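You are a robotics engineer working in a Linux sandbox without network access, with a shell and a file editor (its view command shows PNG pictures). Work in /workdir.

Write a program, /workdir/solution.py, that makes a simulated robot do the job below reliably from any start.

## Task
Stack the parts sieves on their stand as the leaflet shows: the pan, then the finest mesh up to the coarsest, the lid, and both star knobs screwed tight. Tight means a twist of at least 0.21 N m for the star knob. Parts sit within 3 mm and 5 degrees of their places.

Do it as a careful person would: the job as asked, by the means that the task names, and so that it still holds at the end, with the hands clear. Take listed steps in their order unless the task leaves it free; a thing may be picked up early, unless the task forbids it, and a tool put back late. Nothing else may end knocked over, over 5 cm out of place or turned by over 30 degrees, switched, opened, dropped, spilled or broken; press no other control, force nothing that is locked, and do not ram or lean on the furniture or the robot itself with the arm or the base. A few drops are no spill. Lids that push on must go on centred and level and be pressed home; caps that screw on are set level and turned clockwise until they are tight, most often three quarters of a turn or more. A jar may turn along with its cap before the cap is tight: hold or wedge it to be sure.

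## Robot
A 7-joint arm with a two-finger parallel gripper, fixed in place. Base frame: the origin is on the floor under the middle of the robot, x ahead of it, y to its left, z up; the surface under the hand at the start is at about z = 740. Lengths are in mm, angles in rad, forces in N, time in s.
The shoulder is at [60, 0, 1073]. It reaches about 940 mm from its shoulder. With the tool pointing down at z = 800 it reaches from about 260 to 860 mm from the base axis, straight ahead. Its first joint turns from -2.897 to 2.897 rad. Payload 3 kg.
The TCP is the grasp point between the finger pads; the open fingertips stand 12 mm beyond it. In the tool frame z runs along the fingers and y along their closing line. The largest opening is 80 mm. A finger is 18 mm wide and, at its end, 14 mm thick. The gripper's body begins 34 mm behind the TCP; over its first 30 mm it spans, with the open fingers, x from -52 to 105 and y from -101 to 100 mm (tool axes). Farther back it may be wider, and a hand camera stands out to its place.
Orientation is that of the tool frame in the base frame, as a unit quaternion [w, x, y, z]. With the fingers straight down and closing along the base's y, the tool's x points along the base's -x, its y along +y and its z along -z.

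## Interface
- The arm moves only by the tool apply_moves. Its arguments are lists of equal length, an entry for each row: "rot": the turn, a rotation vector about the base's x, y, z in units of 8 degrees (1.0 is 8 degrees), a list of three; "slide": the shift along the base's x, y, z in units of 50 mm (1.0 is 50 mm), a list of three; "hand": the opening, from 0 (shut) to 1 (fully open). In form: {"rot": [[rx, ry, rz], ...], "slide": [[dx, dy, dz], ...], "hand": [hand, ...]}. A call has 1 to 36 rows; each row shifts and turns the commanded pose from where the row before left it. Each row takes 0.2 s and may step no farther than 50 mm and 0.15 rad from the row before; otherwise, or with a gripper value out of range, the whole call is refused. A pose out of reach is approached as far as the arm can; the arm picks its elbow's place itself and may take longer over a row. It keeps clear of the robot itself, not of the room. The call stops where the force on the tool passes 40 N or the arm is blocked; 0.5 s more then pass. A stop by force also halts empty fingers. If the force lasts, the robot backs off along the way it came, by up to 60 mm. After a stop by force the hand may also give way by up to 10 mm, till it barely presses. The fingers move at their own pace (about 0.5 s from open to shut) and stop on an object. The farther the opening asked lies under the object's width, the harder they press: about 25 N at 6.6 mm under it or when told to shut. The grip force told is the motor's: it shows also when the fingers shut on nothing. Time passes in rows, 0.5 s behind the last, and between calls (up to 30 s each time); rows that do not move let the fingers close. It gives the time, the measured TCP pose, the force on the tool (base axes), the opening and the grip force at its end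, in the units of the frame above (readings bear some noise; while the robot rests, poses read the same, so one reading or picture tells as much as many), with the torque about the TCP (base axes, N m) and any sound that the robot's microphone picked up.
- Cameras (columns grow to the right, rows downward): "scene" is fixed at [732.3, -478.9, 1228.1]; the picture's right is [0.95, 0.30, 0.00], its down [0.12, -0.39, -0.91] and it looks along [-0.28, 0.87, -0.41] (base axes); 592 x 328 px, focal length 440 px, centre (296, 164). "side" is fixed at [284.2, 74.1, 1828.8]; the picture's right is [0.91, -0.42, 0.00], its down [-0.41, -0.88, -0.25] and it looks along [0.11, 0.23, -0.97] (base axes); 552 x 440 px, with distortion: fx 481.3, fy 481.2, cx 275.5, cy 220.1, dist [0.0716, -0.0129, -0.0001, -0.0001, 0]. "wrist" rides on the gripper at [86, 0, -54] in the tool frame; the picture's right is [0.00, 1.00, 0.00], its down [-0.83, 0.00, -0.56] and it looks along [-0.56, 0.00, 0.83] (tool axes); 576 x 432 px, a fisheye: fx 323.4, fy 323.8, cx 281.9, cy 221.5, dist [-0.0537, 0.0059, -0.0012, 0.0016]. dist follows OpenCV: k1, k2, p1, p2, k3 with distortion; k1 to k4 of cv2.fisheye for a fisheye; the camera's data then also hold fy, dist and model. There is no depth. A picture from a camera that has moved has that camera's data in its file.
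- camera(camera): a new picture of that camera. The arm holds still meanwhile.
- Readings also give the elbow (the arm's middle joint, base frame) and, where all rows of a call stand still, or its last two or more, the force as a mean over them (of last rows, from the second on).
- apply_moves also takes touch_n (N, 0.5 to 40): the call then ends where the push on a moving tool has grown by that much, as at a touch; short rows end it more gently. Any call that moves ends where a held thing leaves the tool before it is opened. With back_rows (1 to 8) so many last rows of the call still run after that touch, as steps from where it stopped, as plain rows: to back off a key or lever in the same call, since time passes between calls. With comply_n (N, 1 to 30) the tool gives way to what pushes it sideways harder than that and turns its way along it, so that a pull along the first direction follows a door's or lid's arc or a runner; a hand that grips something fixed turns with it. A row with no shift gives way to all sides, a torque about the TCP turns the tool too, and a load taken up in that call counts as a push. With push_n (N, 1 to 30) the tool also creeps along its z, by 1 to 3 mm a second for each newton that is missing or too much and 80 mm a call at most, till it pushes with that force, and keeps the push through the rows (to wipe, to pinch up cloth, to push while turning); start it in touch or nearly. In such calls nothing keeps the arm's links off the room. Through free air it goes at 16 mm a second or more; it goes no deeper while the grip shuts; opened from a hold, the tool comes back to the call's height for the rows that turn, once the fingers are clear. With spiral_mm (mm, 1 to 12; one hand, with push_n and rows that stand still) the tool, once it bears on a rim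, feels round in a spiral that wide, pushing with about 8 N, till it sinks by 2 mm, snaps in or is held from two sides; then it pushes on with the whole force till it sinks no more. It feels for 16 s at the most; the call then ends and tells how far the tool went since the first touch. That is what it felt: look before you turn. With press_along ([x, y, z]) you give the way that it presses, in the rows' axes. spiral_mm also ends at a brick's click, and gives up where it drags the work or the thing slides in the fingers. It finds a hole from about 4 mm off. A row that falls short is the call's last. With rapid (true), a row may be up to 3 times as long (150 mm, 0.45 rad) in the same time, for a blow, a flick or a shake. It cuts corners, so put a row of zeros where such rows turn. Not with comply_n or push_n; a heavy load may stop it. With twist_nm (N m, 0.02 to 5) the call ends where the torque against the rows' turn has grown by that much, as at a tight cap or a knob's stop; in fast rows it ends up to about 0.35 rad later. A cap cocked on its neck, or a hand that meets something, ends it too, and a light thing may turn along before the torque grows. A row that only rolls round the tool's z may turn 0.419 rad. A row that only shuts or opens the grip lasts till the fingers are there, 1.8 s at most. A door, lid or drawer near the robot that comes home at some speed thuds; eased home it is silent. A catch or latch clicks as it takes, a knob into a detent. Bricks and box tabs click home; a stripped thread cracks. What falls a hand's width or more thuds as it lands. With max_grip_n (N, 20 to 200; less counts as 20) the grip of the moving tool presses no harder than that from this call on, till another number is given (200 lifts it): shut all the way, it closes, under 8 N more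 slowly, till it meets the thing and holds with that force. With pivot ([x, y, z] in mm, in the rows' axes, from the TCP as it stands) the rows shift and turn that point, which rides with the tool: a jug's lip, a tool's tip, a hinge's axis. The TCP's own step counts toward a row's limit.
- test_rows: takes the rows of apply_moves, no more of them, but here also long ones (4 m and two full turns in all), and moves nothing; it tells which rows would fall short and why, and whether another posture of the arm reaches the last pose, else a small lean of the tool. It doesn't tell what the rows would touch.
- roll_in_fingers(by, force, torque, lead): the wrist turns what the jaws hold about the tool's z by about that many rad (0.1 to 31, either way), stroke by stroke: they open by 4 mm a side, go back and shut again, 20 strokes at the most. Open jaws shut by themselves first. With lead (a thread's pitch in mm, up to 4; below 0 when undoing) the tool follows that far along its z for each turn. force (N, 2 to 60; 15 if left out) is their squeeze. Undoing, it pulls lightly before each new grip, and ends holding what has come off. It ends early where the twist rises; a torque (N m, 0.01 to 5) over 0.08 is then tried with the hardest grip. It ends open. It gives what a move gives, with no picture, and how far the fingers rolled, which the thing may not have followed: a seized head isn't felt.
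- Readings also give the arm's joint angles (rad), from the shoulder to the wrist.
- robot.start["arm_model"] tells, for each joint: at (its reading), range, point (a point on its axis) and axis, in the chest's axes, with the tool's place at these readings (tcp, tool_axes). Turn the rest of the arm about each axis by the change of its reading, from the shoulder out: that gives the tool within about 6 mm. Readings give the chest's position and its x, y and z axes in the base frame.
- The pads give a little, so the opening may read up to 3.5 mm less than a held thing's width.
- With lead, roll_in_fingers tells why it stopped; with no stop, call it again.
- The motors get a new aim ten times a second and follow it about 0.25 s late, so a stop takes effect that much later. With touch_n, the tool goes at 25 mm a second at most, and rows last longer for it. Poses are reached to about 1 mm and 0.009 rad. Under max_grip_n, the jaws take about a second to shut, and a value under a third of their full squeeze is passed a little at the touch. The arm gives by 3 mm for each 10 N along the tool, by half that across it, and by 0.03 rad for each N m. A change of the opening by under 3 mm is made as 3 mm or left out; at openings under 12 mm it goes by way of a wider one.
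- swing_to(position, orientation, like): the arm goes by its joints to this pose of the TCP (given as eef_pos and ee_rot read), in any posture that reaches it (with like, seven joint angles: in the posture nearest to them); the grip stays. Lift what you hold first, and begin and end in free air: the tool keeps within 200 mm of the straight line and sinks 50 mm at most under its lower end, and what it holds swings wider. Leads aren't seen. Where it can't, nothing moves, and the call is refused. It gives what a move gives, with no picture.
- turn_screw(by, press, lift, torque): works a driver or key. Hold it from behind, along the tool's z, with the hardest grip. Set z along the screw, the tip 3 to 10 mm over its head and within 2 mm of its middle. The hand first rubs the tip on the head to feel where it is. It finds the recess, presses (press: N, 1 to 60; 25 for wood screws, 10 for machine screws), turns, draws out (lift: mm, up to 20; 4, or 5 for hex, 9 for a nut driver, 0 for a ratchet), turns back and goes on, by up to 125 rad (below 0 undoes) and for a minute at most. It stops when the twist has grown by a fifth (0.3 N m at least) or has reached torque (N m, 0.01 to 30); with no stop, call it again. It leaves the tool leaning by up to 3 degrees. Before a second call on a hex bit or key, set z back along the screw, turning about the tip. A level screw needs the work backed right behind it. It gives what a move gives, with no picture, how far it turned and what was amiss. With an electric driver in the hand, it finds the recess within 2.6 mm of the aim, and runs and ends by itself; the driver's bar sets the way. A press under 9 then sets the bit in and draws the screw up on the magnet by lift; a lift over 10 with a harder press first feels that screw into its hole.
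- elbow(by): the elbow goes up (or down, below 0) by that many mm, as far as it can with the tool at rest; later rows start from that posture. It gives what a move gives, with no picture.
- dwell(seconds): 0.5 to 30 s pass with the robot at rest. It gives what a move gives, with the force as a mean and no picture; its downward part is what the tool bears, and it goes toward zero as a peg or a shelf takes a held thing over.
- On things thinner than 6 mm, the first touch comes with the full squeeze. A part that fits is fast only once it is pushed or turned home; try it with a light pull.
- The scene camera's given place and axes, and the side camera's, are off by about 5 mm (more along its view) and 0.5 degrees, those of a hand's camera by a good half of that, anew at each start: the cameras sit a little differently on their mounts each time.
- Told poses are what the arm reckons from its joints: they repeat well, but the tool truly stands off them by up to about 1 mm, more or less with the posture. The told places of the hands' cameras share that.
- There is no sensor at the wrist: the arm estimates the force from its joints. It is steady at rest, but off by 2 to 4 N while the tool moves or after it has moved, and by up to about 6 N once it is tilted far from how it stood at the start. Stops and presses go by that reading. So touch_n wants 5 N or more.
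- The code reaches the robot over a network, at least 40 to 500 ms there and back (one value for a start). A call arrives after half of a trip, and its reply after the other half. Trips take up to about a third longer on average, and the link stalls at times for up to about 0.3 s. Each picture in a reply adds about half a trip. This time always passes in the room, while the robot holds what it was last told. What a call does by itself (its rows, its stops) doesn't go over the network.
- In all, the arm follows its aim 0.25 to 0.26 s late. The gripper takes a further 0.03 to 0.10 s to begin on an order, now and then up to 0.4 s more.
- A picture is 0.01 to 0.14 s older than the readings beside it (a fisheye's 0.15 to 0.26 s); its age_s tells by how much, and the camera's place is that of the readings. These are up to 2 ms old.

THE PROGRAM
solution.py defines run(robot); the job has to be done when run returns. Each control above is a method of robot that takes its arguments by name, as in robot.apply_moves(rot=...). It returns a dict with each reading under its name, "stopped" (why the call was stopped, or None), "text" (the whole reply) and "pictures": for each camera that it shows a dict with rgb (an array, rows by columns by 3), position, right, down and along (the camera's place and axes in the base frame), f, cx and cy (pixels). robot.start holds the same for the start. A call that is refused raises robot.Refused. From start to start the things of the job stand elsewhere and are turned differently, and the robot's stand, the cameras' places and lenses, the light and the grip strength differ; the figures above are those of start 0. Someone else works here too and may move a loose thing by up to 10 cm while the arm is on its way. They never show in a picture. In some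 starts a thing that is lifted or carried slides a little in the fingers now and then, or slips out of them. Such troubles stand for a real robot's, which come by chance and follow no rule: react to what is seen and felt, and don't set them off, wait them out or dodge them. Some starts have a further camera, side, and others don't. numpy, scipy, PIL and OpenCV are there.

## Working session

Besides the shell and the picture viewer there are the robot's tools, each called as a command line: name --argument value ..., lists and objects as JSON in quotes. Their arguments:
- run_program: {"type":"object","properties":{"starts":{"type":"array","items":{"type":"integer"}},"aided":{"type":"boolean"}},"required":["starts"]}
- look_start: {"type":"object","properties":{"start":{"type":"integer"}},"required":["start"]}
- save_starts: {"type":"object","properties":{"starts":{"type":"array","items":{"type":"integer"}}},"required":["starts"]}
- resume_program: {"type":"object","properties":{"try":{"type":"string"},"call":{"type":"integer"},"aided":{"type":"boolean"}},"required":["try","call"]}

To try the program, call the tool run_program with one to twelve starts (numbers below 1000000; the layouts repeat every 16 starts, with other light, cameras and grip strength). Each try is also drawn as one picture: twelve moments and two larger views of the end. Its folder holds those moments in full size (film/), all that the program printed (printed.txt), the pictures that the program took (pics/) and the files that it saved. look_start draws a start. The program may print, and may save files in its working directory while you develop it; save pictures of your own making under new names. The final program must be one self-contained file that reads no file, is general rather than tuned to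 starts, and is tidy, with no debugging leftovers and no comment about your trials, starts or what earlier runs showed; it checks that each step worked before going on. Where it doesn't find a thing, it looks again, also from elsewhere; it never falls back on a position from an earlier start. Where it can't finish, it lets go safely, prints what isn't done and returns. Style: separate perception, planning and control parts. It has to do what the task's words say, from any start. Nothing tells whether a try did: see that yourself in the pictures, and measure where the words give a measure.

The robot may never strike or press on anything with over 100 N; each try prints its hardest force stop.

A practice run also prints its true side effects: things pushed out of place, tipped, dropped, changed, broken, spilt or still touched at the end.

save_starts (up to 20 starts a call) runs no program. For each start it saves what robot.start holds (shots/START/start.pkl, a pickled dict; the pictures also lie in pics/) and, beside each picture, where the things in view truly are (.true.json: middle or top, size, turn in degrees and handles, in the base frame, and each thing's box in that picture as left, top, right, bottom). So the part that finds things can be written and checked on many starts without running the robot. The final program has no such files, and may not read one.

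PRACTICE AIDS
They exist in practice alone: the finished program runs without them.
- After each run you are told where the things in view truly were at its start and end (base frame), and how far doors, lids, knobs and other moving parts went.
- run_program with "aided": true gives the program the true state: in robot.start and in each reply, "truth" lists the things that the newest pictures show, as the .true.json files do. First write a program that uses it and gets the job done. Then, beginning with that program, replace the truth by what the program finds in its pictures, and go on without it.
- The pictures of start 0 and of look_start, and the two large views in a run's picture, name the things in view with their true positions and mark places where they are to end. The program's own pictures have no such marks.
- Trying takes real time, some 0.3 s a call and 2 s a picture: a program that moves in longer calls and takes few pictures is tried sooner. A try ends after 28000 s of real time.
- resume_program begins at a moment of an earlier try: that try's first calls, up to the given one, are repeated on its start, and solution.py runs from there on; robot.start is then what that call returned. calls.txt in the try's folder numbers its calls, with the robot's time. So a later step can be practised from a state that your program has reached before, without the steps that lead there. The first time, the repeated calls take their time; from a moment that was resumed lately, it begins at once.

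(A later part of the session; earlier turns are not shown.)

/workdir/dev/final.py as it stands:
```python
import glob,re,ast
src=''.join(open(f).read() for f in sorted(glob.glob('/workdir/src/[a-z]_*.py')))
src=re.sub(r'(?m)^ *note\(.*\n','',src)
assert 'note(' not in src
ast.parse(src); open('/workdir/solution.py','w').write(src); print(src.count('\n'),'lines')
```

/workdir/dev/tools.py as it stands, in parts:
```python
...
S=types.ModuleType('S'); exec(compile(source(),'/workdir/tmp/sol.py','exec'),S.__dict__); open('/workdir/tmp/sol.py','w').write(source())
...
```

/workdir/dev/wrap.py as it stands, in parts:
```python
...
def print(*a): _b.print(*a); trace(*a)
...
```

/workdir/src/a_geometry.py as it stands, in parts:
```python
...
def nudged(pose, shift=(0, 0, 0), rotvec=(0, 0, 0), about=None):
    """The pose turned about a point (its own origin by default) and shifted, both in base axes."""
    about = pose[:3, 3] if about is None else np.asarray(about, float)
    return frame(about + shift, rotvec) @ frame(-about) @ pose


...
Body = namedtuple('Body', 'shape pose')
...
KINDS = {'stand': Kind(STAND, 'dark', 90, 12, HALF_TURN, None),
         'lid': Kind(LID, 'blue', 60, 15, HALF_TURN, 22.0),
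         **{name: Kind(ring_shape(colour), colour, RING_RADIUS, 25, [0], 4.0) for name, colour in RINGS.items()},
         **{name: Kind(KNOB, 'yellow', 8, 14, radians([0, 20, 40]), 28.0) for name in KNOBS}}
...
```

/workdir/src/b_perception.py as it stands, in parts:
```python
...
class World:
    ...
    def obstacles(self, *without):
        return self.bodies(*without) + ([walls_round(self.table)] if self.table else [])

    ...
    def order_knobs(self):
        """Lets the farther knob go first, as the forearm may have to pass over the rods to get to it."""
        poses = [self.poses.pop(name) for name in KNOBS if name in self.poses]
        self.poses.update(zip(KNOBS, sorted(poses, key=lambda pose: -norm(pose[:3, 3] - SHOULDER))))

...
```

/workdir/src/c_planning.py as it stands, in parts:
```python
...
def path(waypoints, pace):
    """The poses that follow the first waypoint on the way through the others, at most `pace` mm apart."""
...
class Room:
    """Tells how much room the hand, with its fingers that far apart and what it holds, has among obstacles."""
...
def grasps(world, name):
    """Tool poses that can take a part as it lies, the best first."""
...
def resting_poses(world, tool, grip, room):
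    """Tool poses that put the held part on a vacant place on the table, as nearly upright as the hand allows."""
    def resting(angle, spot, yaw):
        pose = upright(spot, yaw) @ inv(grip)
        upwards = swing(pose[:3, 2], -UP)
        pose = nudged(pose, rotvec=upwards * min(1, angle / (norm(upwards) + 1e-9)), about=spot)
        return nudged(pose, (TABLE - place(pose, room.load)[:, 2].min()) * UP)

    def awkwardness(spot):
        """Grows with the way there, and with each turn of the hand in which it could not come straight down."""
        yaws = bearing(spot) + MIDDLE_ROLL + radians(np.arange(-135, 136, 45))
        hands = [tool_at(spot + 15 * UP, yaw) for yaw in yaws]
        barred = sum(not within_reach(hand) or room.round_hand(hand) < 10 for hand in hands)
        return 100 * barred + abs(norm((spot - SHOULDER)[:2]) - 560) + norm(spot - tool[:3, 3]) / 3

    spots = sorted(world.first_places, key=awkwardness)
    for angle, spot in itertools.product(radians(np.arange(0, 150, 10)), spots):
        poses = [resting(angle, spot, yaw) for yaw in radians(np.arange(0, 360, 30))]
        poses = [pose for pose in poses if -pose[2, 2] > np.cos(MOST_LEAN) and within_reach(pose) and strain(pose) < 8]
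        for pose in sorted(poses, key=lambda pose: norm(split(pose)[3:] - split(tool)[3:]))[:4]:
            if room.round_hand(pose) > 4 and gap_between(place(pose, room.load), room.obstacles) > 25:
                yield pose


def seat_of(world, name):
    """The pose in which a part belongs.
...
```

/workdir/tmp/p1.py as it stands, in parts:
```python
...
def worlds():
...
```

```bash
cd /workdir; n=$(grep -n "Setback" runs/036_start106/trace.txt | head -1 | cut -d: -f1); sed -n "$((n-16)),$((n+14))p" runs/036_start106/trace.txt | cut -c1-260; echo; grep -n "medium" runs/036_start109/trace.txt | cut -c1-200 | head; sed -n '/#66 /,/#76 /p' runs/036_start109/trace.txt | cut -c1-230
```

```text
 212 #131 pic 37 ('star knob', [556.0, 304.0], 740.0, -39.0, 0) ('leaflet', [731.0, 419.0], 740.0, -35.0, 0)
 212     see second knob 0.70/99 p [556.21 304.84 740.  ] yaw 21.5 tilt [0. 0.]
 213 #132 apply 5  -> t 203.6 [567.3, 309.2, 796.0] F [0.7, 2.2, -1.3] M [-0.21, 0.16, 0.15] gap 44.6/0  
 214 #133 apply 10 {'touch_n': 8} -> t 206.2 [556.5, 304.7, 762.4] F [0.7, 2.0, -0.6] M [-0.07, 0.27, 0.12] gap 44.6/0  
 215 #134 apply 1 {'max_grip_n': 200.0} -> t 207.7 [556.4, 304.7, 762.4] F [0.7, 2.0, -0.7] M [-0.08, 0.27, 0.12] gap 28.3/31  
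 216 #135 apply 3  -> t 208.9 [556.5, 304.4, 782.6] F [0.6, 1.9, -1.1] M [-0.15, 0.18, 0.02] gap 28.3/30  
 217 #136 pic 38 ('star knob', [556.0, 304.0], 760.0, -40.0, 0) ('leaflet', [731.0, 419.0], 740.0, -35.0, 0)
 217     held second knob 0.70/121 p [2.38 0.1  1.41] yaw 0.5 tilt [-0.6   0.09]
 222 #138 apply 19  -> t 214.0 [415.8, 285.6, 949.1] F [1.2, 3.2, -1.5] M [-0.24, 0.25, 0.1] gap 28.3/30  
 223 #139 pic 39 ('yellow fi', [470.0, 230.0], 786.0, -2.0, 0) ('green med', [471.0, 230.0], 818.0, 27.0, 0) ('red coars', [471.0, 230.0], 850.0, 93.0, 0) ('blue siev', [471.0, 230.0], 882.0, 135.0, 0) ('star knob', [415.0, 286.0], 926.0, -116.0, 1) ('star kno
 223     held second knob 0.61/144 p [-0.11 -0.05 -0.09] yaw -1.4 tilt [-0.47 -0.09]
 223     stand 0.93/231 p [471.2  229.86 740.  ] yaw -44.8 tilt [0. 0.]
 224 #140 apply 2  -> t 215.5 [415.2, 286.5, 948.9] F [0.8, 2.8, -1.1] M [-0.23, 0.19, 0.02] gap 28.3/30  
 228 #141 apply 14 {'touch_n': 6} -> t 218.5 [415.1, 286.4, 932.0] F [0.1, 3.3, -0.3] M [-0.21, 0.26, 0.17] gap 28.3/30 stopped in row 12: the force on the tool changed by as much as was ask 
 228     depth [-0.38  0.74  2.16]
 240 #142 apply 23 {'push_n': 5, 'twist_nm': 0.4} -> t 223.8 [417.3, 284.3, 931.7] F [-1.0, -1.8, 4.5] M [0.06, -0.1, 0.1] gap 28.1/29  ['out of reach, approached as far as the arm can: row 23 (row 23: joint 7 at its end (1 is at the shoulder); short by 0.0 mm
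 240 Setback: a pose was out of reach.
 242 #143 apply 1 {'max_grip_n': 200.0} -> t 225.2 [417.4, 284.3, 931.8] F [-1.0, -1.5, -0.8] M [0.07, -0.06, 0.06] gap 44.1/0  
 242 #144 apply 6  -> t 227.0 [401.3, 303.3, 995.3] F [-1.8, -0.8, -0.8] M [0.08, -0.07, 0.03] gap 44.1/0  
 242 STATE at call 144
 245 #146 apply 20  -> t 231.8 [365.8, 471.7, 1120.4] F [1.0, 0.8, -0.1] M [-0.13, 0.1, 0.13] gap 44.1/0  
 246 #147 pic 40
 247 #149 apply 8  -> t 234.5 [550.9, 272.9, 1120.8] F [-0.5, 1.6, -0.3] M [-0.06, 0.02, 0.0] gap 44.1/0  
 248 #150 pic 41
 249 #152 apply 8  -> t 237.2 [621.5, 10.4, 1120.4] F [1.2, 3.5, -2.0] M [-0.21, 0.37, 0.17] gap 44.1/0  
 250 #153 pic 42
 250     stand 0.79/935 p [469.66 230.17 740.  ] yaw -45.0 tilt [0. 0.]
 251     spots [('0.42', array([416., 284., 929.])), ('0.13', array([402., 312., 900.])), ('0.11', array([327., 458., 754.])), ('0.04', array([989., 159., 754.]))]
 253 #155 apply 10  -> t 241.3 [419.7, 284.0, 1010.3] F [0.2, 0.9, -0.4] M [0.01, 0.12, 0.1] gap 44.1/0  
 254 #156 pic 43 ('star knob', [416.0, 284.0], 908.0, 64.0, 0)
 256 #158 apply 16  -> t 245.6 [415.5, 288.6, 1009.8] F [-0.2, 1.1, -0.3] M [-0.22, 0.14, -0.01] gap 44.1/0  

22:  29     see medium sieve 0.71/119 p [768.25 111.51 740.  ] yaw 0.0 tilt [0. 0.]
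79:  83     offset medium sieve [ 334.52 -295.64  -77.7 ] 0.0
82:  87     see medium sieve 0.88/167 p [768.96 112.18 740.  ] yaw 0.0 tilt [0. 0.]
88:  93     held medium sieve 0.86/127 p [-0.63  0.04 -0.09] yaw -0.0 tilt [0.53 0.06]
91: 103     held medium sieve 0.88/129 p [ 0.05  0.07 -0.05] yaw -0.0 tilt [-0.09 -0.05]
97: 110     held medium sieve 0.87/128 p [-0.28 -0.01  0.05] yaw -0.0 tilt [0.17 0.01]
98: 110     offset medium sieve [ 0.36 -0.04  1.09] 0.27487676977781833
103: 114     see medium sieve 0.89/170 p [434.25 406.83 818.65] yaw 65.0 tilt [-0.09  0.23]
104: 114     offset medium sieve [ 0.38 -0.05  0.95] 0.2420611635141501
  93 #66 pic 19 ('green med', [768.0, 112.0], 794.0, -165.0, 0)
  93     held medium sieve 0.86/127 p [-0.63  0.04 -0.09] yaw -0.0 tilt [0.53 0.06]
 102 #68 apply 22  -> t 101.7 [389.5, 376.1, 867.4] F [-0.8, -0.7, -0.5] M [0.05, -0.07, 0.04] gap 3.1/46  
 103 #69 pic 20 ('grey catc', [435.0, 406.0], 754.0, -47.0, 0) ('yellow fi', [434.0, 407.0], 786.0, -28.0, 0) ('green med', [434.0, 406.0], 836.0, -100.0, 0) ('sieve sta', [435.0, 407.0], 740.0, -45.0, 0)
 103     held medium sieve 0.88/129 p [ 0.05  0.07 -0.05] yaw -0.0 tilt [-0.09 -0.05]
 103     stand 0.94/333 p [433.97 406.64 740.  ] yaw -44.9 tilt [0. 0.]
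 104 #70 apply 2  -> t 103.4 [389.9, 376.4, 867.0] F [-0.7, -0.9, -0.7] M [0.08, 0.03, 0.1] gap 3.1/45  
 109 #71 apply 14 {'touch_n': 6} -> t 106.7 [390.1, 376.6, 848.3] F [-0.3, -1.1, -0.9] M [0.16, 0.03, 0.17] gap 3.1/45 stopped in row 13: the force on the tool changed by as much as was ask 
 109     depth [0.32 0.21 0.82]
 110 #72 pic 21 ('grey catc', [435.0, 406.0], 754.0, -47.0, 0) ('yellow fi', [434.0, 407.0], 786.0, -28.0, 0) ('green med', [434.0, 407.0], 818.0, -100.0, 0) ('sieve sta', [435.0, 407.0], 740.0, -45.0, 0)
 110     held medium sieve 0.87/128 p [-0.28 -0.01  0.05] yaw -0.0 tilt [0.17 0.01]
 110     offset medium sieve [ 0.36 -0.04  1.09] 0.27487676977781833
 112 #73 apply 1 {'max_grip_n': 200.0} -> t 108.2 [390.1, 376.6, 848.3] F [-0.2, -1.2, -1.2] M [0.18, -0.01, 0.17] gap 19.1/0  
 113 #74 apply 6  -> t 110.1 [389.0, 375.6, 918.1] F [-0.6, -0.4, -0.5] M [0.07, -0.09, -0.03] gap 19.1/0  
 114 #75 pic 22 ('green med', [434.0, 407.0], 818.0, -100.0, 0) ('sieve sta', [435.0, 407.0], 740.0, -45.0, 0)
 114     stand 0.90/287 p [434.08 406.44 740.  ] yaw -45.0 tilt [0. 0.]
 114     see medium sieve 0.89/170 p [434.25 406.83 818.65] yaw 65.0 tilt [-0.09  0.23]
 114     offset medium sieve [ 0.38 -0.05  0.95] 0.2420611635141501
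 114     offset coarse sieve [-194.21   87.26 -109.7 ] 0.0
 116 #77 apply 8  -> t 113.1 [193.0, 467.1, 840.2] F [-0.1, -1.8, 0.3] M [0.1, -0.1, 0.19] gap 30.0/0  
 117 #78 pic 23 ('red coars', [241.0, 494.0], 740.0, 43.0, 0)
 117     see coarse sieve 0.89/167 p [240.44 494.08 740.  ] yaw 0.0 tilt [0. 0.]
 118 #79 apply 5  -> t 115.2 [192.9, 467.2, 805.4] F [0.2, -0.5, 0.6] M [0.08, 0.03, 0.02] gap 30.0/0  
 119 #80 apply 10 {'touch_n': 8} -> t 117.8 [193.1, 466.7, 770.2] F [0.0, -0.7, 0.4] M [0.11, -0.16, 0.18] gap 30.0/0  
 120 #81 apply 1 {'max_grip_n': 200.0} -> t 118.9 [193.2, 466.8, 770.5] F [-0.2, -0.5, 0.7] M [0.15, -0.28, 0.21] gap 3.9/45  
 122 #82 apply 5  -> t 120.5 [193.2, 466.7, 825.4] F [-2.2, 0.8, -1.9] M [-0.03, -0.26, 0.01] gap 3.9/45  
 123 #83 pic 24 ('red coars', [240.0, 494.0], 794.0, 44.0, 1) ('star knob', [321.0, 298.0], 740.0, -10.0, 0)
 123     held coarse sieve 0.87/129 p [-0.32 -0.4   0.05] yaw 0.0 tilt [0.2  0.41]
 128 #85 apply 12  -> t 124.5 [389.8, 375.4, 899.7] F [0.3, -0.7, -1.0] M [0.05, 0.04, 0.17] gap 3.9/45  
 129 #86 pic 25 ('yellow fi', [434.0, 407.0], 786.0, -28.0, 0) ('green med', [434.0, 407.0], 818.0, -100.0, 0) ('red coars', [434.0, 406.0], 868.0, 48.0, 1) ('sieve sta', [435.0, 407.0], 740.0, -45.0, 0)
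 129     held coarse sieve 0.86/130 p [-0.13 -0.04 -0.13] yaw 0.0 tilt [0.23 0.09]
 129     stand 0.89/405 p [433.84 406.76 740.  ] yaw -44.8 tilt [0. 0.]
 130 #87 apply 2  -> t 126.2 [390.3, 376.7, 899.1] F [-0.1, -1.0, -1.0] M [0.19, -0.05, 0.09] gap 3.9/45  
 134 #88 apply 14 {'touch_n': 6} -> t 129.4 [390.2, 376.6, 880.2] F [0.0, -0.7, 1.2] M [0.01, -0.13, 0.21] gap 3.9/45 stopped in row 13: the force on the tool changed by as much as was ask 
 134     depth [0.37 0.32 0.99]
 135 #89 pic 26 ('grey catc', [435.0, 406.0], 754.0, -47.0, 0) ('yellow fi', [434.0, 407.0], 786.0, -28.0, 0) ('green med', [434.0, 407.0], 818.0, -100.0, 0) ('red coars', [435.0, 407.0], 850.0, 48.0, 0) ('sieve sta', [435.0, 407.
 135     held coarse sieve 0.82/130 p [-0.   -0.02 -0.01] yaw 0.0 tilt [-0.01  0.04]
 135     offset coarse sieve [0.55 0.23 1.17] 0.3923804435236017
 137 #90 apply 1 {'max_grip_n': 200.0} -> t 130.9 [390.2, 376.6, 880.2] F [0.0, -0.3, 0.5] M [0.0, -0.18, 0.21] gap 19.9/0  
 138 #91 apply 6  -> t 132.7 [389.1, 376.5, 950.2] F [-0.3, -0.2, -0.4] M [0.11, -0.15, 0.08] gap 19.9/0  
 139 #92 pic 27 ('red coars', [435.0, 407.0], 850.0, 48.0, 0)
 139     stand 0.87/320 p [434.39 406.96 740.  ] yaw -44.8 tilt [0. 0.]
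 139     see coarse sieve 0.86/169 p [434.53 407.42 850.71] yaw 4.9 tilt [-0.21 -0.08]
 139     offset coarse sieve [0.06 0.27 1.01] 0.2224350809961569
 139     offset lid [ -80.86  297.34 -141.7 ] 1.4787793334710982e-06
 142 #94 apply 14  -> t 137.0 [352.8, 704.9, 843.6] F [-0.8, -1.1, -0.1] M [0.15, -0.21, 0.17] gap 48.0/0  
 143 #95 pic 28 ('blue siev', [355.0, 703.0], 740.0, -35.0, 0)
 143     see lid 0.91/197 p [353.83 703.57 740.  ] yaw 144.5 tilt [0. 0.]
 144 #96 apply 5  -> t 139.2 [353.3, 704.0, 808.8] F [-0.3, -1.3, 1.1] M [0.07, -0.01, 0.13] gap 48.0/0  
 145 #97 apply 10 {'touch_n': 8} -> t 141.9 [353.5, 704.2, 773.6] F [-1.2, -1.0, -0.7] M [-0.02, -0.21, 0.17] gap 48.0/0  
 146 #98 apply 1 {'max_grip_n': 200.0} -> t 143.4 [353.5, 704.2, 773.6] F [-1.2, -0.9, -0.6] M [0.0, -0.22, 0.15] gap 25.0/45  
 148 #99 apply 4  -> t 144.9 [352.8, 704.0, 804.2] F [-1.1, -1.0, -1.6] M [0.07, -0.16, -0.06] gap 25.0/45  
 149 #100 pic 29 ('blue siev', [354.0, 704.0], 771.0, -35.0, 0)
 149     held lid 0.93/218 p [-0.12 -0.14  1.09] yaw -0.1 tilt [-0.06  0.98]
 152 #102 apply 14  -> t 149.2 [434.0, 407.6, 959.3] F [-0.2, -0.6, 0.6] M [0.02, -0.11, 0.17] gap 25.0/45  
 154 #103 pic 30 ('red coars', [435.0, 407.0], 850.0, 48.0, 0) ('blue siev', [434.0, 407.0], 924.0, -45.0, 1)
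 154     held lid 0.89/194 p [-0.01  0.08 -0.03] yaw -0.0 tilt [0.04 0.02]
 154     stand 0.78/387 p [434.27 406.69 740.  ] yaw -44.8 tilt [0. 0.]
 155 #104 apply 2  -> t 151.1 [434.8, 406.9, 959.2] F [-0.4, -0.5, 0.6] M [0.03, -0.06, 0.12] gap 25.0/45  
 159 #105 apply 26 {'touch_n': 6} -> t 156.8 [435.2, 407.8, 915.9] F [-1.3, -0.1, -0.6] M [-0.05, -0.32, 0.22] gap 25.0/44 stopped in row 25: the force on the tool changed by as much as was ask 
 159     depth [0.66 0.64 1.26]
 161 #106 pic 31 ('yellow fi', [434.0, 407.0], 786.0, -28.0, 0) ('green med', [435.0, 407.0], 818.0, -100.0, 0) ('red coars', [435.0, 407.0], 850.0, 48.0, 0) ('blue siev', [436.0, 407.0], 882.0, -45.0, 0) ('sieve sta', [435.0, 407
 161     held lid 0.85/214 p [ 0.05 -0.21 -0.03] yaw -0.1 tilt [0.02 0.63]
 161     offset lid [0.98 1.17 1.23] 1.3164954320654205
 163 #107 apply 1 {'max_grip_n': 200.0} -> t 158.3 [434.2, 406.8, 916.3] F [0.2, 0.4, -0.6] M [0.03, -0.08, 0.18] gap 41.0/0  
 164 #108 apply 6  -> t 160.2 [434.9, 406.8, 985.8] F [-0.6, 0.1, -1.0] M [-0.08, -0.18, 0.03] gap 41.0/0  
 165 #109 pic 32 ('blue siev', [435.0, 407.0], 882.0, -45.0, 0)
 165     stand 0.73/318 p [434.47 406.4  740.  ] yaw -44.8 tilt [0. 0.]
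 165     see lid 0.84/183 p [434.84 406.84 882.73] yaw 135.2 tilt [ 0.32 -0.13]
 165     offset lid [0.37 0.44 1.03] 0.34413562737716585
 165     offset first knob [ 180.27  -44.48 -168.3 ] 1.2074182697257333e-06
 167 #111 apply 13  -> t 164.3 [668.6, 306.6, 825.1] F [-1.8, -1.3, -1.5] M [0.2, -0.36, 0.18] gap 43.7/0  
 168 #112 pic 33 ('star knob', [670.0, 307.0], 740.0, 106.0, 0)
 169     see first knob 0.83/87 p [669.33 308.09 740.  ] yaw 45.1 tilt [0. 0.]
 169 #113 apply 5  -> t 166.4 [668.4, 306.8, 789.4] F [0.1, -0.6, 0.3] M [0.11, -0.02, 0.12] gap 43.7/0  
 171 #114 apply 10 {'touch_n': 8} -> t 169.1 [669.3, 308.0, 756.2] F [-2.2, -1.8, 0.5] M [0.14, -0.3, 0.0] gap 43.7/0  
 172 #115 apply 1 {'max_grip_n': 200.0} -> t 170.7 [669.3, 307.9, 756.1] F [-2.2, -1.8, 0.5] M [0.13, -0.29, 0.01] gap 27.3/45  
 174 #116 apply 4  -> t 172.2 [669.3, 308.0, 786.7] F [-0.3, 0.6, -0.7] M [-0.04, -0.08, 0.05] gap 27.3/45  
 175 #117 pic 34 ('star knob', [670.0, 307.0], 771.0, 106.0, 0)
 175     held first knob 0.85/106 p [ 0.56  0.76 -0.94] yaw 2.0 tilt [ 0.08 -0.27]
 179 #119 apply 13  -> t 176.1 [489.6, 351.8, 945.2] F [0.1, -1.1, -0.5] M [0.24, -0.1, 0.06] gap 27.3/45  
 180 #120 pic 35 ('blue siev', [435.0, 407.0], 882.0, -45.0, 0) ('star knob', [490.0, 351.0], 929.0, 133.0, 0)
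 180     held first knob 0.76/110 p [-0.65 -0.95  0.62] yaw -0.0 tilt [0.67 0.94]
 180     stand 0.86/416 p [434.13 406.97 740.  ] yaw -44.8 tilt [0. 0.]
 181 #121 apply 2  -> t 177.8 [489.3, 352.3, 945.1] F [-0.6, -0.5, -0.5] M [0.11, -0.1, 0.15] gap 27.3/45  
 185 #122 apply 15 {'touch_n': 6} -> t 181.0 [489.0, 352.5, 924.5] F [0.1, -1.1, 1.3] M [0.13, 0.01, 0.16] gap 27.3/45 stopped in row 12: the force on the tool changed by as much as was ask 
 185     depth [ 0.28 -0.11  0.88]
 195 #123 apply 23 {'push_n': 5, 'twist_nm': 0.4} -> t 186.3 [488.9, 352.5, 923.7] F [0.2, -1.6, 5.9] M [0.23, -0.11, 0.22] gap 27.3/45  
 197 #124 apply 4 {'touch_n': 6} -> t 187.8 [488.9, 352.5, 923.7] F [0.7, -1.1, 0.7] M [0.24, -0.15, 0.17] gap 27.3/45 stopped in row 4: the force on the tool changed by as much as was aske 
 198 #125 apply 1 {'max_grip_n': 200.0} -> t 188.6 [488.9, 352.5, 923.7] F [0.6, -1.2, 0.9] M [0.25, -0.15, 0.2] gap 43.3/0  
 199 #126 apply 6  -> t 190.5 [488.4, 353.2, 994.3] F [-0.7, -0.1, -1.5] M [-0.05, -0.15, 0.04] gap 43.3/0  
 200 #127 pic 36 ('red coars', [435.0, 407.0], 850.0, 48.0, 0) ('blue siev', [435.0, 407.0], 882.0, -45.0, 0) ('star knob', [489.0, 352.0], 908.0, -47.0, 0)
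 200     stand 0.86/95 p [434.41 406.69 740.  ] yaw -45.0 tilt [0. 0.]
 200     see first knob 0.82/89 p [488.53 353.21 908.72] yaw -106.8 tilt [ 1.35 -2.11]
 200     offset first knob [-0.35  0.95  0.42] 2.506194335879112
 200     offset second knob [ -59.33 -162.54 -168.3 ] 1.9090959104164224e-06
 202 #129 apply 19  -> t 195.8 [320.5, 298.2, 825.0] F [-0.8, -0.1, 0.8] M [-0.08, -0.18, 0.2] gap 43.3/0  
 203 #130 pic 37 ('star knob', [321.0, 298.0], 740.0, -10.0, 0)
 203     see second knob 0.84/90 p [321.08 298.62 740.  ] yaw -10.6 tilt [0. 0.]
 204 #131 apply 5  -> t 197.8 [321.4, 297.9, 789.8] F [-1.1, 0.2, 1.5] M [-0.14, -0.08, 0.14] gap 43.3/0  
 206 #132 apply 10 {'touch_n': 8} -> t 200.5 [321.1, 298.4, 755.0] F [0.5, -0.6, -0.6] M [0.1, -0.14, 0.17] gap 43.3/0  
 207 #133 apply 1 {'max_grip_n': 200.0} -> t 202.1 [321.1, 298.3, 755.0] F [0.5, -0.6, -0.6] M [0.09, -0.14, 0.17] gap 28.5/45  
 208 #134 apply 3  -> t 203.4 [321.1, 297.7, 774.5] F [-1.1, 0.1, -0.8] M [0.0, -0.15, 0.01] gap 28.5/45  
 209 #135 pic 38 ('star knob', [321.0, 298.0], 760.0, -10.0, 0)
 209     held second knob 0.71/117 p [0.48 0.2  0.27] yaw 1.2 tilt [-0.05  0.85]
 213 #137 apply 18  -> t 208.7 [380.9, 460.3, 942.6] F [-1.8, -1.8, -0.4] M [0.2, -0.28, 0.05] gap 28.5/45  
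 214 #138 pic 39 ('green med', [435.0, 407.0], 818.0, -100.0, 0) ('red coars', [435.0, 407.0], 850.0, 48.0, 0) ('blue siev', [435.0, 407.0], 882.0, -45.0, 0) ('star knob', [381.0, 460.0], 928.0, 84.0, 1) ('star knob', [489.0, 352.
 214     held second knob 0.81/114 p [-0.14  0.09  0.11] yaw 2.6 tilt [ 0.22 -0.67]
 214     stand 0.92/212 p [434.92 406.52 740.  ] yaw -45.1 tilt [0. 0.]
 216 #139 apply 2  -> t 210.3 [380.8, 461.3, 942.8] F [-1.5, -1.5, -1.4] M [0.2, -0.31, 0.03] gap 28.5/45  
< truncated lines 152-254 >
...t 396.5 [488.7, 352.2, 917.7] F [-1.3, -4.0, 0.9] M [-0.01, -0.3, 0.06] gap 28.9/26  
 432     twist first knob -0.01
 434 #237 apply 1  -> t 397.4 [488.7, 352.3, 917.7] F [-0.8, -0.5, 0.4] M [0.03, -0.15, 0.15] gap 28.9/26  
 434     twist first knob 0.08
 436 #238 apply 1  -> t 398.2 [488.8, 352.5, 917.6] F [1.0, -0.3, 0.3] M [0.03, 0.13, 0.05] gap 28.9/26  
 436     twist first knob -0.02
 438 #239 apply 1  -> t 399.1 [488.8, 352.6, 917.6] F [-0.6, 0.3, -0.1] M [0.01, -0.13, 0.16] gap 28.9/25  
 438     twist first knob 0.09
 440 #240 apply 1  -> t 400.0 [488.6, 352.5, 917.5] F [0.3, -0.5, 0.2] M [0.11, -0.04, 0.13] gap 28.9/26  
 440     twist first knob 0.06
 442 #241 apply 1  -> t 400.8 [488.7, 352.6, 917.5] F [3.3, 1.3, 1.4] M [-0.18, -0.01, 0.24] gap 28.9/26  
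 442     twist first knob 0.17
 444 #242 apply 1  -> t 401.7 [488.8, 352.7, 917.4] F [2.1, 0.8, 0.5] M [-0.08, -0.16, 0.22] gap 28.9/26  
 444     twist first knob 0.15
 446 #243 apply 1  -> t 402.6 [488.9, 352.8, 917.4] F [2.3, -0.1, 1.2] M [-0.03, -0.14, 0.06] gap 28.9/26  
 446     twist first knob -0.01
 448 #244 apply 1  -> t 403.4 [489.0, 352.8, 917.4] F [0.4, 0.7, 1.0] M [-0.07, -0.28, 0.1] gap 28.9/26  
 448     twist first knob 0.03
 450 #245 apply 1  -> t 404.3 [489.1, 352.9, 917.4] F [4.2, -0.5, 1.1] M [-0.05, 0.04, 0.04] gap 28.9/26  
 450     twist first knob -0.03
 452 #246 apply 1  -> t 405.1 [489.4, 353.0, 917.4] F [4.6, 0.7, 0.0] M [-0.12, 0.02, 0.16] gap 28.9/26  
 452     twist first knob 0.09
 454 #247 apply 1  -> t 406.0 [489.5, 353.1, 917.4] F [2.5, -0.5, -2.3] M [-0.09, -0.03, 0.15] gap 28.9/26  
 454     twist first knob 0.08
 456 #248 apply 1  -> t 406.9 [489.6, 353.0, 917.4] F [4.0, -1.0, -0.1] M [0.08, 0.07, 0.07] gap 28.9/26  
 456     twist first knob 0.0
 457 #249 apply 1  -> t 407.7 [489.7, 353.0, 917.4] F [4.5, 1.9, -1.1] M [0.12, -0.16, 0.12] gap 28.9/26  
 457     twist first knob 0.05
 459 #250 apply 1  -> t 408.6 [489.8, 353.0, 917.4] F [2.2, 1.5, 0.7] M [0.07, -0.22, 0.21] gap 28.9/26  
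 459     twist first knob 0.14
 461 #251 apply 1  -> t 409.4 [489.9, 353.0, 917.4] F [4.6, 0.1, 0.5] M [0.09, -0.18, 0.15] gap 28.9/25  
 461     twist first knob 0.08
 463 #252 apply 1  -> t 410.3 [489.8, 352.9, 917.3] F [5.4, 0.0, 0.6] M [0.01, -0.13, 0.22] gap 28.9/26  
 463     twist first knob 0.15
 465 #253 apply 1  -> t 411.2 [489.9, 352.8, 917.3] F [5.6, 0.3, 1.3] M [-0.07, -0.1, 0.18] gap 28.9/26  
 465     twist first knob 0.11
 466 #254 apply 1  -> t 412.1 [490.0, 352.7, 917.3] F [6.0, 1.1, -0.4] M [-0.01, -0.22, 0.18] gap 28.9/25  
 466     twist first knob 0.11
 468 #255 apply 1  -> t 413.0 [490.0, 352.5, 917.3] F [4.1, 0.6, -0.8] M [-0.27, -0.39, 0.24] gap 28.9/26  
 468     twist first knob 0.17
 470 #256 apply 1  -> t 413.9 [489.3, 351.8, 917.3] F [1.1, -4.1, 0.4] M [0.1, -0.11, 0.18] gap 28.5/25  
 470     twist first knob 0.11
 474 #257 apply 1  -> t 415.3 [489.2, 351.8, 917.3] F [3.0, -3.7, -0.4] M [0.01, -0.13, 0.12] gap 27.7/25  
 474     twist first knob 0.05
 476 #258 apply 1  -> t 416.2 [489.2, 351.8, 917.3] F [2.9, -2.9, -0.3] M [0.13, 0.03, 0.24] gap 27.7/25  
 476     twist first knob 0.17
 478 #259 apply 1  -> t 417.1 [489.2, 351.9, 917.3] F [3.4, -3.5, 0.9] M [0.01, -0.09, 0.36] gap 27.7/25  
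 478     twist first knob 0.29
 480 #260 apply 1  -> t 418.0 [489.2, 351.9, 917.3] F [2.8, -1.4, 1.4] M [0.0, -0.04, 0.35] gap 27.7/25  
 480     twist first knob 0.28
 483 #261 apply 1  -> t 418.9 [489.1, 352.0, 917.3] F [3.6, -2.2, 0.2] M [-0.14, 0.0, 0.46] gap 27.7/25  
 483     twist first knob 0.39
 485 #262 apply 1  -> t 419.8 [488.9, 352.0, 917.3] F [5.1, -0.1, 0.5] M [-0.11, -0.09, 0.47] gap 27.7/25  
 485     twist first knob 0.4
 488 #263 apply 1  -> t 420.8 [488.0, 352.3, 917.3] F [0.8, -2.6, 0.2] M [0.36, -0.13, 0.54] gap 28.5/28  
 488     twist first knob 0.47
 490 #264 apply 1  -> t 422.1 [487.7, 352.7, 917.3] F [-1.2, -1.0, 0.3] M [0.14, -0.24, 0.28] gap 28.9/26  
 490     twist first knob 0.21
 492 #265 apply 1  -> t 423.0 [488.5, 352.6, 917.2] F [0.5, -0.4, -1.5] M [-0.04, -0.05, 0.28] gap 28.9/26  
 492     twist first knob 0.21
 493 #266 apply 1  -> t 423.9 [488.5, 352.8, 917.3] F [-0.1, 0.5, 0.0] M [-0.07, 0.0, 0.06] gap 28.5/24  
 493     twist first knob -0.01
 495 #267 apply 1  -> t 424.8 [488.3, 353.1, 917.3] F [-4.6, -0.6, 2.5] M [-0.2, -0.24, 0.44] gap 27.7/24  
 495     twist first knob 0.37
 497 #268 apply 1  -> t 425.6 [488.5, 353.2, 917.5] F [-1.1, -0.7, -0.3] M [0.08, -0.3, 0.58] gap 28.5/27  
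 497     twist first knob 0.51
 498 #269 apply 1 {'max_grip_n': 200.0} -> t 426.7 [488.3, 352.2, 917.4] F [-0.7, 1.1, 0.1] M [-0.16, -0.07, 0.08] gap 44.1/0  
 499 #270 apply 6  -> t 428.7 [488.0, 352.9, 987.4] F [-2.0, -1.1, -1.0] M [0.05, -0.24, 0.13] gap 44.1/0  
 502 #272 apply 36  -> t 436.8 [382.6, 462.8, 987.7] F [0.8, -1.7, 0.5] M [0.05, -0.14, 0.27] gap 44.1/0  
 503 #273 pic 44 ('blue siev', [436.0, 407.0], 882.0, -46.0, 0) ('star knob', [382.0, 461.0], 901.0, -159.0, 0)
 504     stand 0.76/649 p [435.54 406.58 740.  ] yaw -45.5 tilt [0. 0.]
 505 #274 apply 5  -> t 439.0 [382.0, 461.2, 934.8] F [-1.3, 0.0, 1.7] M [0.11, -0.18, 0.14] gap 44.1/0  
 505 #275 apply 1 {'max_grip_n': 200.0} -> t 439.9 [381.9, 461.3, 935.1] F [-1.4, 0.0, 1.8] M [0.11, -0.19, 0.13] gap 44.1/0  
 506 #276 apply 1  -> t 440.7 [381.9, 461.3, 935.1] F [-1.3, 0.0, 1.7] M [0.11, -0.18, 0.14] gap 44.1/0  
 506 #277 apply 6 {'touch_n': 8} -> t 442.6 [381.3, 461.5, 915.9] F [1.2, -1.9, 0.8] M [0.17, 0.05, 0.19] gap 44.1/0  
 508 #278 apply 1 {'max_grip_n': 27.0} -> t 444.2 [381.1, 461.8, 915.8] F [-1.3, 1.0, 0.6] M [0.14, 0.01, 0.16] gap 27.7/26  
 510 #279 apply 1  -> t 445.1 [381.1, 461.8, 915.8] F [-2.4, 0.5, 0.0] M [0.14, -0.11, 0.2] gap 27.7/26  
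 510     twist second knob 0.08
 512 #280 apply 1  -> t 446.0 [381.1, 461.8, 915.8] F [-3.1, 1.0, 0.5] M [0.13, -0.08, 0.28] gap 27.7/26  
 512     twist second knob 0.16
 514 #281 apply 1  -> t 446.8 [381.1, 461.9, 915.8] F [-2.2, 2.4, -0.1] M [-0.11, -0.11, 0.31] gap 27.7/26  
 514     twist second knob 0.19
 517 #282 apply 1  -> t 447.8 [381.1, 461.9, 915.7] F [-2.8, 2.0, 0.3] M [-0.01, -0.15, 0.33] gap 27.7/26  
 517     twist second knob 0.21
 519 #283 apply 1  -> t 448.6 [381.1, 462.0, 915.7] F [-2.6, 1.2, 0.5] M [0.07, -0.21, 0.33] gap 27.7/26  
 519     twist second knob 0.21
 522 #284 apply 1  -> t 449.6 [381.1, 462.0, 915.7] F [-3.5, 2.8, 1.0] M [0.22, -0.06, 0.3] gap 27.7/26  
 522     twist second knob 0.18
 524 #285 apply 1  -> t 450.5 [381.1, 462.0, 915.7] F [-2.7, 3.0, -0.8] M [-0.02, -0.27, 0.38] gap 27.7/26  
 524     twist second knob 0.26
 527 #286 apply 1  -> t 451.3 [381.2, 462.0, 915.7] F [-3.2, 2.2, 0.1] M [-0.02, -0.18, 0.37] gap 27.7/26  
 527     twist second knob 0.25
 529 #287 apply 1  -> t 452.2 [381.3, 462.0, 915.6] F [-1.5, 2.5, 0.3] M [0.03, -0.12, 0.27] gap 27.7/26  
 529     twist second knob 0.15
 532 #288 apply 1  -> t 453.1 [381.3, 462.0, 915.6] F [-1.6, 3.0, 0.8] M [-0.11, -0.07, 0.16] gap 27.7/26  
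 532     twist second knob 0.04
 535 #289 apply 1  -> t 454.1 [381.4, 462.0, 915.6] F [-4.2, 3.4, 1.3] M [-0.28, 0.0, 0.33] gap 27.7/26  
 535     twist second knob 0.21
 537 #290 apply 1  -> t 455.0 [381.4, 462.0, 915.6] F [-0.8, 1.7, -0.4] M [0.02, -0.34, 0.36] gap 27.7/26  
 537     twist second knob 0.24
 540 #291 apply 1  -> t 455.9 [381.4, 462.0, 915.6] F [-0.5, 2.4, 0.2] M [-0.08, 0.02, 0.43] gap 27.7/26  
 540     twist second knob 0.31
 542 #292 apply 1  -> t 456.7 [381.4, 461.9, 915.6] F [-0.8, 2.6, 0.5] M [-0.07, 0.23, 0.43] gap 27.7/26  
 542     twist second knob 0.31
 544 #293 apply 1  -> t 457.6 [381.5, 461.8, 915.6] F [2.6, 3.1, 0.5] M [0.08, -0.04, 0.39] gap 27.7/27  
 544     twist second knob 0.27
 547 #294 apply 1  -> t 458.5 [381.5, 461.8, 915.6] F [1.3, 3.2, 0.1] M [0.07, 0.23, 0.38] gap 27.7/26  
 547     twist second knob 0.26
 550 #295 apply 1  -> t 459.3 [381.5, 461.7, 915.6] F [1.3, 4.0, 0.1] M [0.03, -0.36, 0.51] gap 27.7/26  
 550     twist second knob 0.39
 553 #296 apply 1  -> t 460.4 [381.4, 461.7, 915.5] F [-1.3, 1.8, -0.9] M [0.32, -0.27, 0.53] gap 27.7/26  
 553     twist second knob 0.41
 555 #297 apply 1  -> t 461.2 [381.4, 461.6, 915.5] F [-1.4, 3.2, -0.4] M [-0.06, -0.27, 0.49] gap 27.7/26  
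 555     twist second knob 0.37
 556 #298 apply 1  -> t 462.1 [381.2, 461.4, 915.4] F [-5.0, -1.8, 1.1] M [0.2, -0.21, 0.36] gap 28.1/28  
 556     twist second knob 0.24
 559 #299 apply 1  -> t 463.5 [381.4, 461.7, 915.4] F [-3.5, -0.9, 0.6] M [0.09, -0.09, 0.27] gap 28.9/26  
 559     twist second knob 0.15
 561 #300 apply 1  -> t 464.4 [380.8, 461.3, 915.4] F [-3.7, -0.9, 2.3] M [0.19, -0.15, 0.23] gap 28.9/27  
 561     twist second knob 0.11
 563 #301 apply 1  -> t 465.2 [381.3, 461.7, 915.4] F [-2.5, 0.0, 2.8] M [0.03, 0.0, 0.03] gap 28.5/24  
 563     twist second knob -0.09
 566 #302 apply 1  -> t 466.6 [381.4, 461.7, 915.5] F [-1.0, 4.5, -0.1] M [-0.05, 0.03, 0.07] gap 27.7/26  
 566     twist second knob -0.05
 568 #303 apply 1  -> t 467.5 [381.1, 461.7, 915.5] F [-3.5, 0.8, 0.5] M [0.18, -0.1, 0.38] gap 28.1/28  
 568     twist second knob 0.26
 570 #304 apply 1  -> t 468.9 [381.6, 461.8, 915.5] F [-1.1, 3.7, -0.6] M [-0.13, -0.17, 0.4] gap 28.9/26  
 570     twist second knob 0.28
 572 #305 apply 1 {'max_grip_n': 200.0} -> t 469.8 [381.9, 460.7, 915.3] F [-0.9, -0.7, 0.1] M [0.02, -0.23, 0.03] gap 44.9/0  
 573 #306 apply 6  -> t 471.7 [381.7, 460.7, 985.7] F [-0.9, -0.4, 0.9] M [0.06, -0.17, -0.11] gap 44.9/0  
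 575 #308 apply 25  -> t 477.6 [490.5, 351.9, 986.2] F [-1.2, -0.1, -0.4] M [-0.05, -0.09, -0.02] gap 44.9/0  
 576 #309 pic 45 ('star knob', [490.0, 351.0], 901.0, 59.0, 0)
 577     stand 0.84/538 p [435.49 406.69 740.  ] yaw -45.9 tilt [0. 0.]
 577 #310 apply 5  -> t 479.7 [489.9, 351.5, 935.7] F [-1.0, -1.4, 0.9] M [0.19, -0.24, 0.26] gap 44.9/0  
 578 #311 apply 1 {'max_grip_n': 200.0} -> t 480.6 [489.8, 351.6, 935.8] F [-0.9, -1.4, 1.0] M [0.19, -0.24, 0.26] gap 44.9/0  
 578 #312 apply 1  -> t 481.5 [489.9, 351.5, 935.8] F [-1.1, -1.5, 0.9] M [0.2, -0.24, 0.26] gap 44.9/0  
 579 #313 apply 6 {'touch_n': 8} -> t 483.4 [490.1, 351.6, 915.7] F [-0.6, 0.6, 0.9] M [0.0, -0.21, 0.22] gap 44.9/0  
 581 #314 apply 1 {'max_grip_n': 27.0} -> t 484.8 [490.2, 351.9, 915.6] F [-0.4, 0.8, 1.5] M [-0.23, -0.18, 0.08] gap 28.9/27  
 583 #315 apply 1  -> t 485.7 [490.1, 351.8, 915.6] F [-1.0, -0.6, -0.8] M [0.08, -0.2, 0.37] gap 28.5/26  
 583     twist first knob 0.23
 586 #316 apply 1  -> t 487.0 [490.2, 351.8, 915.7] F [-1.0, -0.8, 0.0] M [0.22, -0.34, 0.27] gap 27.7/25  
 586     twist first knob 0.13
 588 #317 apply 1  -> t 487.9 [489.9, 351.8, 915.7] F [-0.5, -0.1, 0.2] M [-0.05, -0.07, 0.75] gap 28.1/27  
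 588     twist first knob 0.61
 591 #318 apply 1  -> t 489.2 [489.9, 351.8, 915.8] F [-1.4, -1.4, 1.0] M [0.24, -0.34, 0.29] gap 28.5/26  
 591     twist first knob 0.15
 593 #319 apply 1  -> t 490.1 [490.1, 351.6, 915.8] F [-4.7, -1.9, 2.1] M [0.05, -0.23, 0.37] gap 28.9/27  
 593     twist first knob 0.23
 595 #320 apply 1  -> t 490.9 [490.5, 351.2, 915.9] F [-1.4, -0.8, 2.8] M [0.0, -0.13, 0.1] gap 28.5/24  
 595     twist first knob -0.04
 598 #321 apply 1  -> t 492.3 [490.0, 351.4, 915.9] F [2.6, 0.5, -0.7] M [-0.08, 0.16, 0.23] gap 27.7/26  
 598     twist first knob 0.09
 600 #322 apply 1  -> t 493.2 [489.9, 351.3, 915.9] F [0.9, -0.7, 0.8] M [-0.03, -0.06, 0.57] gap 28.1/28  
 600     twist first knob 0.43
 603 #323 apply 1  -> t 494.5 [489.8, 351.3, 916.0] F [2.0, 1.3, -0.2] M [-0.11, 0.29, 0.18] gap 28.9/26  
 603     twist first knob 0.04
 605 #324 apply 1 {'max_grip_n': 200.0} -> t 495.6 [489.8, 351.4, 916.0] F [0.4, 0.6, 0.4] M [-0.08, 0.07, 0.01] gap 44.9/0  
 606 #325 apply 6  -> t 497.4 [490.0, 352.1, 985.6] F [-1.6, 0.9, -1.3] M [-0.2, -0.31, 0.14] gap 44.9/0  
 608 #327 apply 19  -> t 502.1 [381.9, 462.6, 985.6] F [0.2, -1.5, -0.3] M [0.25, -0.18, 0.01] gap 44.9/0  
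 609 #328 pic 46 ('star knob', [382.0, 461.0], 901.0, 58.0, 0)
 610     stand 0.83/614 p [435.25 407.03 740.  ] yaw -45.7 tilt [0. 0.]
 611 #329 apply 5  -> t 504.3 [381.3, 462.2, 935.8] F [-0.4, -1.2, -0.3] M [0.0, -0.14, 0.15] gap 44.9/0  
 611 #330 apply 1 {'max_grip_n': 200.0} -> t 505.3 [381.3, 462.2, 935.9] F [-0.5, -1.2, -0.2] M [0.0, -0.15, 0.15] gap 44.9/0  
 612 #331 apply 1  -> t 506.2 [381.3, 462.2, 935.9] F [-0.5, -1.2, -0.3] M [0.0, -0.15, 0.15] gap 44.9/0  
 613 #332 apply 6 {'touch_n': 8} -> t 508.1 [381.5, 462.0, 915.7] F [0.0, 0.5, -0.4] M [0.07, 0.03, 0.12] gap 44.9/0  
 616 #333 apply 1 {'max_grip_n': 27.0} -> t 509.6 [381.7, 461.9, 915.8] F [0.3, 0.8, -0.4] M [0.03, -0.08, 0.17] gap 28.5/26  
 619 #334 apply 1  -> t 510.5 [381.7, 461.9, 915.8] F [-2.6, -0.7, 1.6] M [-0.14, -0.21, 0.03] gap 28.1/23  
 619     twist second knob -0.12
 622 #335 apply 1  -> t 511.3 [381.6, 461.9, 915.8] F [-1.6, -3.5, -1.0] M [0.29, -0.08, 0.58] gap 27.7/26  
 622     twist second knob 0.43
 625 #336 apply 1  -> t 512.2 [381.7, 461.9, 915.8] F [0.5, -0.5, 0.2] M [0.1, -0.21, 0.39] gap 28.1/27  
 625     twist second knob 0.24
 629 #337 apply 1  -> t 513.6 [381.6, 461.8, 915.8] F [-1.1, -1.0, 1.2] M [-0.14, -0.24, 0.27] gap 28.5/26  
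 629     twist second knob 0.12
 632 #338 apply 1  -> t 514.4 [381.7, 461.9, 915.9] F [-0.6, -4.1, 1.5] M [0.22, -0.05, 0.34] gap 28.9/27  
 632     twist second knob 0.19
 634 #339 apply 1  -> t 515.3 [381.8, 461.9, 915.9] F [-2.0, 0.1, -0.2] M [0.06, -0.19, 0.36] gap 28.5/26  
 634     twist second knob 0.21
 637 #340 apply 1  -> t 516.8 [381.7, 461.9, 915.9] F [0.5, -2.0, 1.3] M [0.14, -0.01, -0.04] gap 27.7/25  
 637     twist second knob -0.19
 639 #341 apply 1  -> t 517.7 [381.6, 461.8, 915.9] F [-1.0, -1.3, 0.1] M [-0.02, -0.36, 0.51] gap 28.1/27  
 639     twist second knob 0.36
 642 #342 apply 1  -> t 519.0 [381.8, 461.8, 916.0] F [-0.1, -1.1, 0.3] M [0.27, -0.23, 0.24] gap 28.5/25  
 642     twist second knob 0.09
 643 #343 apply 1 {'max_grip_n': 200.0} -> t 520.1 [381.8, 461.8, 916.0] F [-0.4, -0.8, 0.4] M [0.07, -0.13, 0.03] gap 44.5/0  
 644 #344 apply 6  -> t 522.0 [382.0, 462.1, 985.8] F [-0.1, 1.2, -1.1] M [-0.12, 0.04, 0.1] gap 44.5/0  
 646 #346 apply 24  -> t 527.6 [401.9, 398.4, 1071.2] F [-0.8, -0.3, -0.4] M [0.03, -0.24, 0.04] gap 44.5/0  
 647 #347 pic 47
 649 #349 apply 16  -> t 532.1 [452.2, 376.6, 1071.0] F [-1.2, 0.2, -2.0] M [-0.05, -0.32, 0.06] gap 44.5/0  
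 650 #350 pic 48
 650     stand 0.78/973 p [435.43 406.63 740.  ] yaw -45.5 tilt [0. 0.]
 651     see lid 0.82/216 p [436.1  407.41 881.52] yaw 134.4 tilt [-0.01 -0.11]
 651     offset lid [ 0.67  0.78 -0.18] 0.10724470069310249
 651     see first knob 0.81/128 p [489.78 351.9  900.63] yaw -120.5 tilt [-0.17 -0.13]
 651     offset first knob [ 0.35  0.16 -7.67] 0.21294043357892495
 651     see second knob 0.86/146 p [381.72 462.56 900.15] yaw -68.5 tilt [ 0.09 -0.74]
 651     offset second knob [ 0.28  1.04 -8.15] 0.74522012180657
 651 Done. The knobs took 0.43 and 0.36 N m.
```

```bash
cd /workdir; cat > tmp/p6.py <<'E'
import sys,time; sys.path.insert(0,'/workdir/tmp')
from p1 import *
S.note=lambda *a:None
for run,w in worlds():
    row=[]; w.order_knobs(); w.first_places=[w.poses[n][:3,3].copy() for n in S.PARTS]; t0=time.time()
    for n in S.PARTS:
        a=next(S.grasps(w,n)); g=np.linalg.inv(a)@w.poses[n]; own=w.poses[n]
        room=S.Room(w.obstacles(n),S.KINDS[n].width,S.Body(S.KINDS[n].shape,g))
        r=next(S.resting_poses(w,S.nudged(a,30*S.UP),g,room),None)
        if r is None: row.append('none')
        else:
            w.poses[n]=r@g; b=next(S.grasps(w,n),None)
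            row.append('%d>%s%s'%(np.degrees(np.arccos(min(1,-a[2,2]))),'X' if b is None else '%d'%np.degrees(np.arccos(min(1,-b[2,2]))),'=' if np.linalg.norm((r@g-own)[:3,3])<5 else ''))
        w.poses[n]=own; w.poses[n]=S.seat_of(w,n); w.stacked.append(n)
    print(run,*row,'%.0fs'%(time.time()-t0),flush=True)
E
python3 tmp/p6.py 2>&1 | cut -c1-150 | tail -20
```

```text
017_start0 0>0= 0>0= 0>0= 0>0= 0>0 20>0 0>0= 2s
017_start2 0>0= 0>0= 0>0 0>0= 0>0 0>0= 0>0 2s
017_start4 0>0= 0>0= 0>0 0>0= 0>0 0>0 9>0 2s
017_start5 0>0= 0>0= 0>0= 0>0 0>0 0>0= 0>0= 2s
017_start6 none 0>0= 0>0 0>0 0>0 0>0 0>0= 3s
017_start7 0>0= 0>0= 0>0 0>0= 0>0 0>0 0>0 2s
018_start1 0>0= 0>0= 0>0= 0>0= 0>0 10>0 10>0 2s
018_start8 0>0= 0>0= 0>0= 0>0= 10>0 0>0 10>0 2s
018_start9 0>0= 0>0= 0>0 0>0= 40>0 9>0 0>0= 1s
018_start10 0>0= 0>0= 0>0 0>0 0>0 0>0= 20>0 2s
018_start11 0>0= 0>0= 0>0 0>0= 0>0 0>0 10>0 2s
018_start12 none 0>0= 0>0= 0>0 0>0 0>0 0>0= 3s
018_start13 0>0= 0>0= 0>0 0>0= 0>0 0>0 0>0 2s
018_start14 0>0= 0>0 0>0 0>0= 0>0 0>0 9>0 2s
018_start15 0>0= 0>0= 0>0= 0>0= 0>0 10>0 0>0 1s
022_start3 0>0= 0>0= 0>0= 0>0= 0>0 10>0 0>0 3s
022_start9 0>0= 0>0= 0>0 0>0= 40>0 10>0 0>0= 1s
```

```bash
cd /workdir; sed -i 's/gap_between(place(pose, room.load), room.obstacles) > 25:/gap_between(place(pose, room.load), room.obstacles) > 12:/' src/c_planning.py; python3 tmp/p6.py 2>&1 | cut -c1-150 | grep -c none;  python3 tmp/p6.py 2>&1 | grep -c X; python3 dev/final.py; cp solution.py tmp/final_2.py; awk 'length>120' solution.py | wc -l
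```

```text
0
0
1443 lines
0
```

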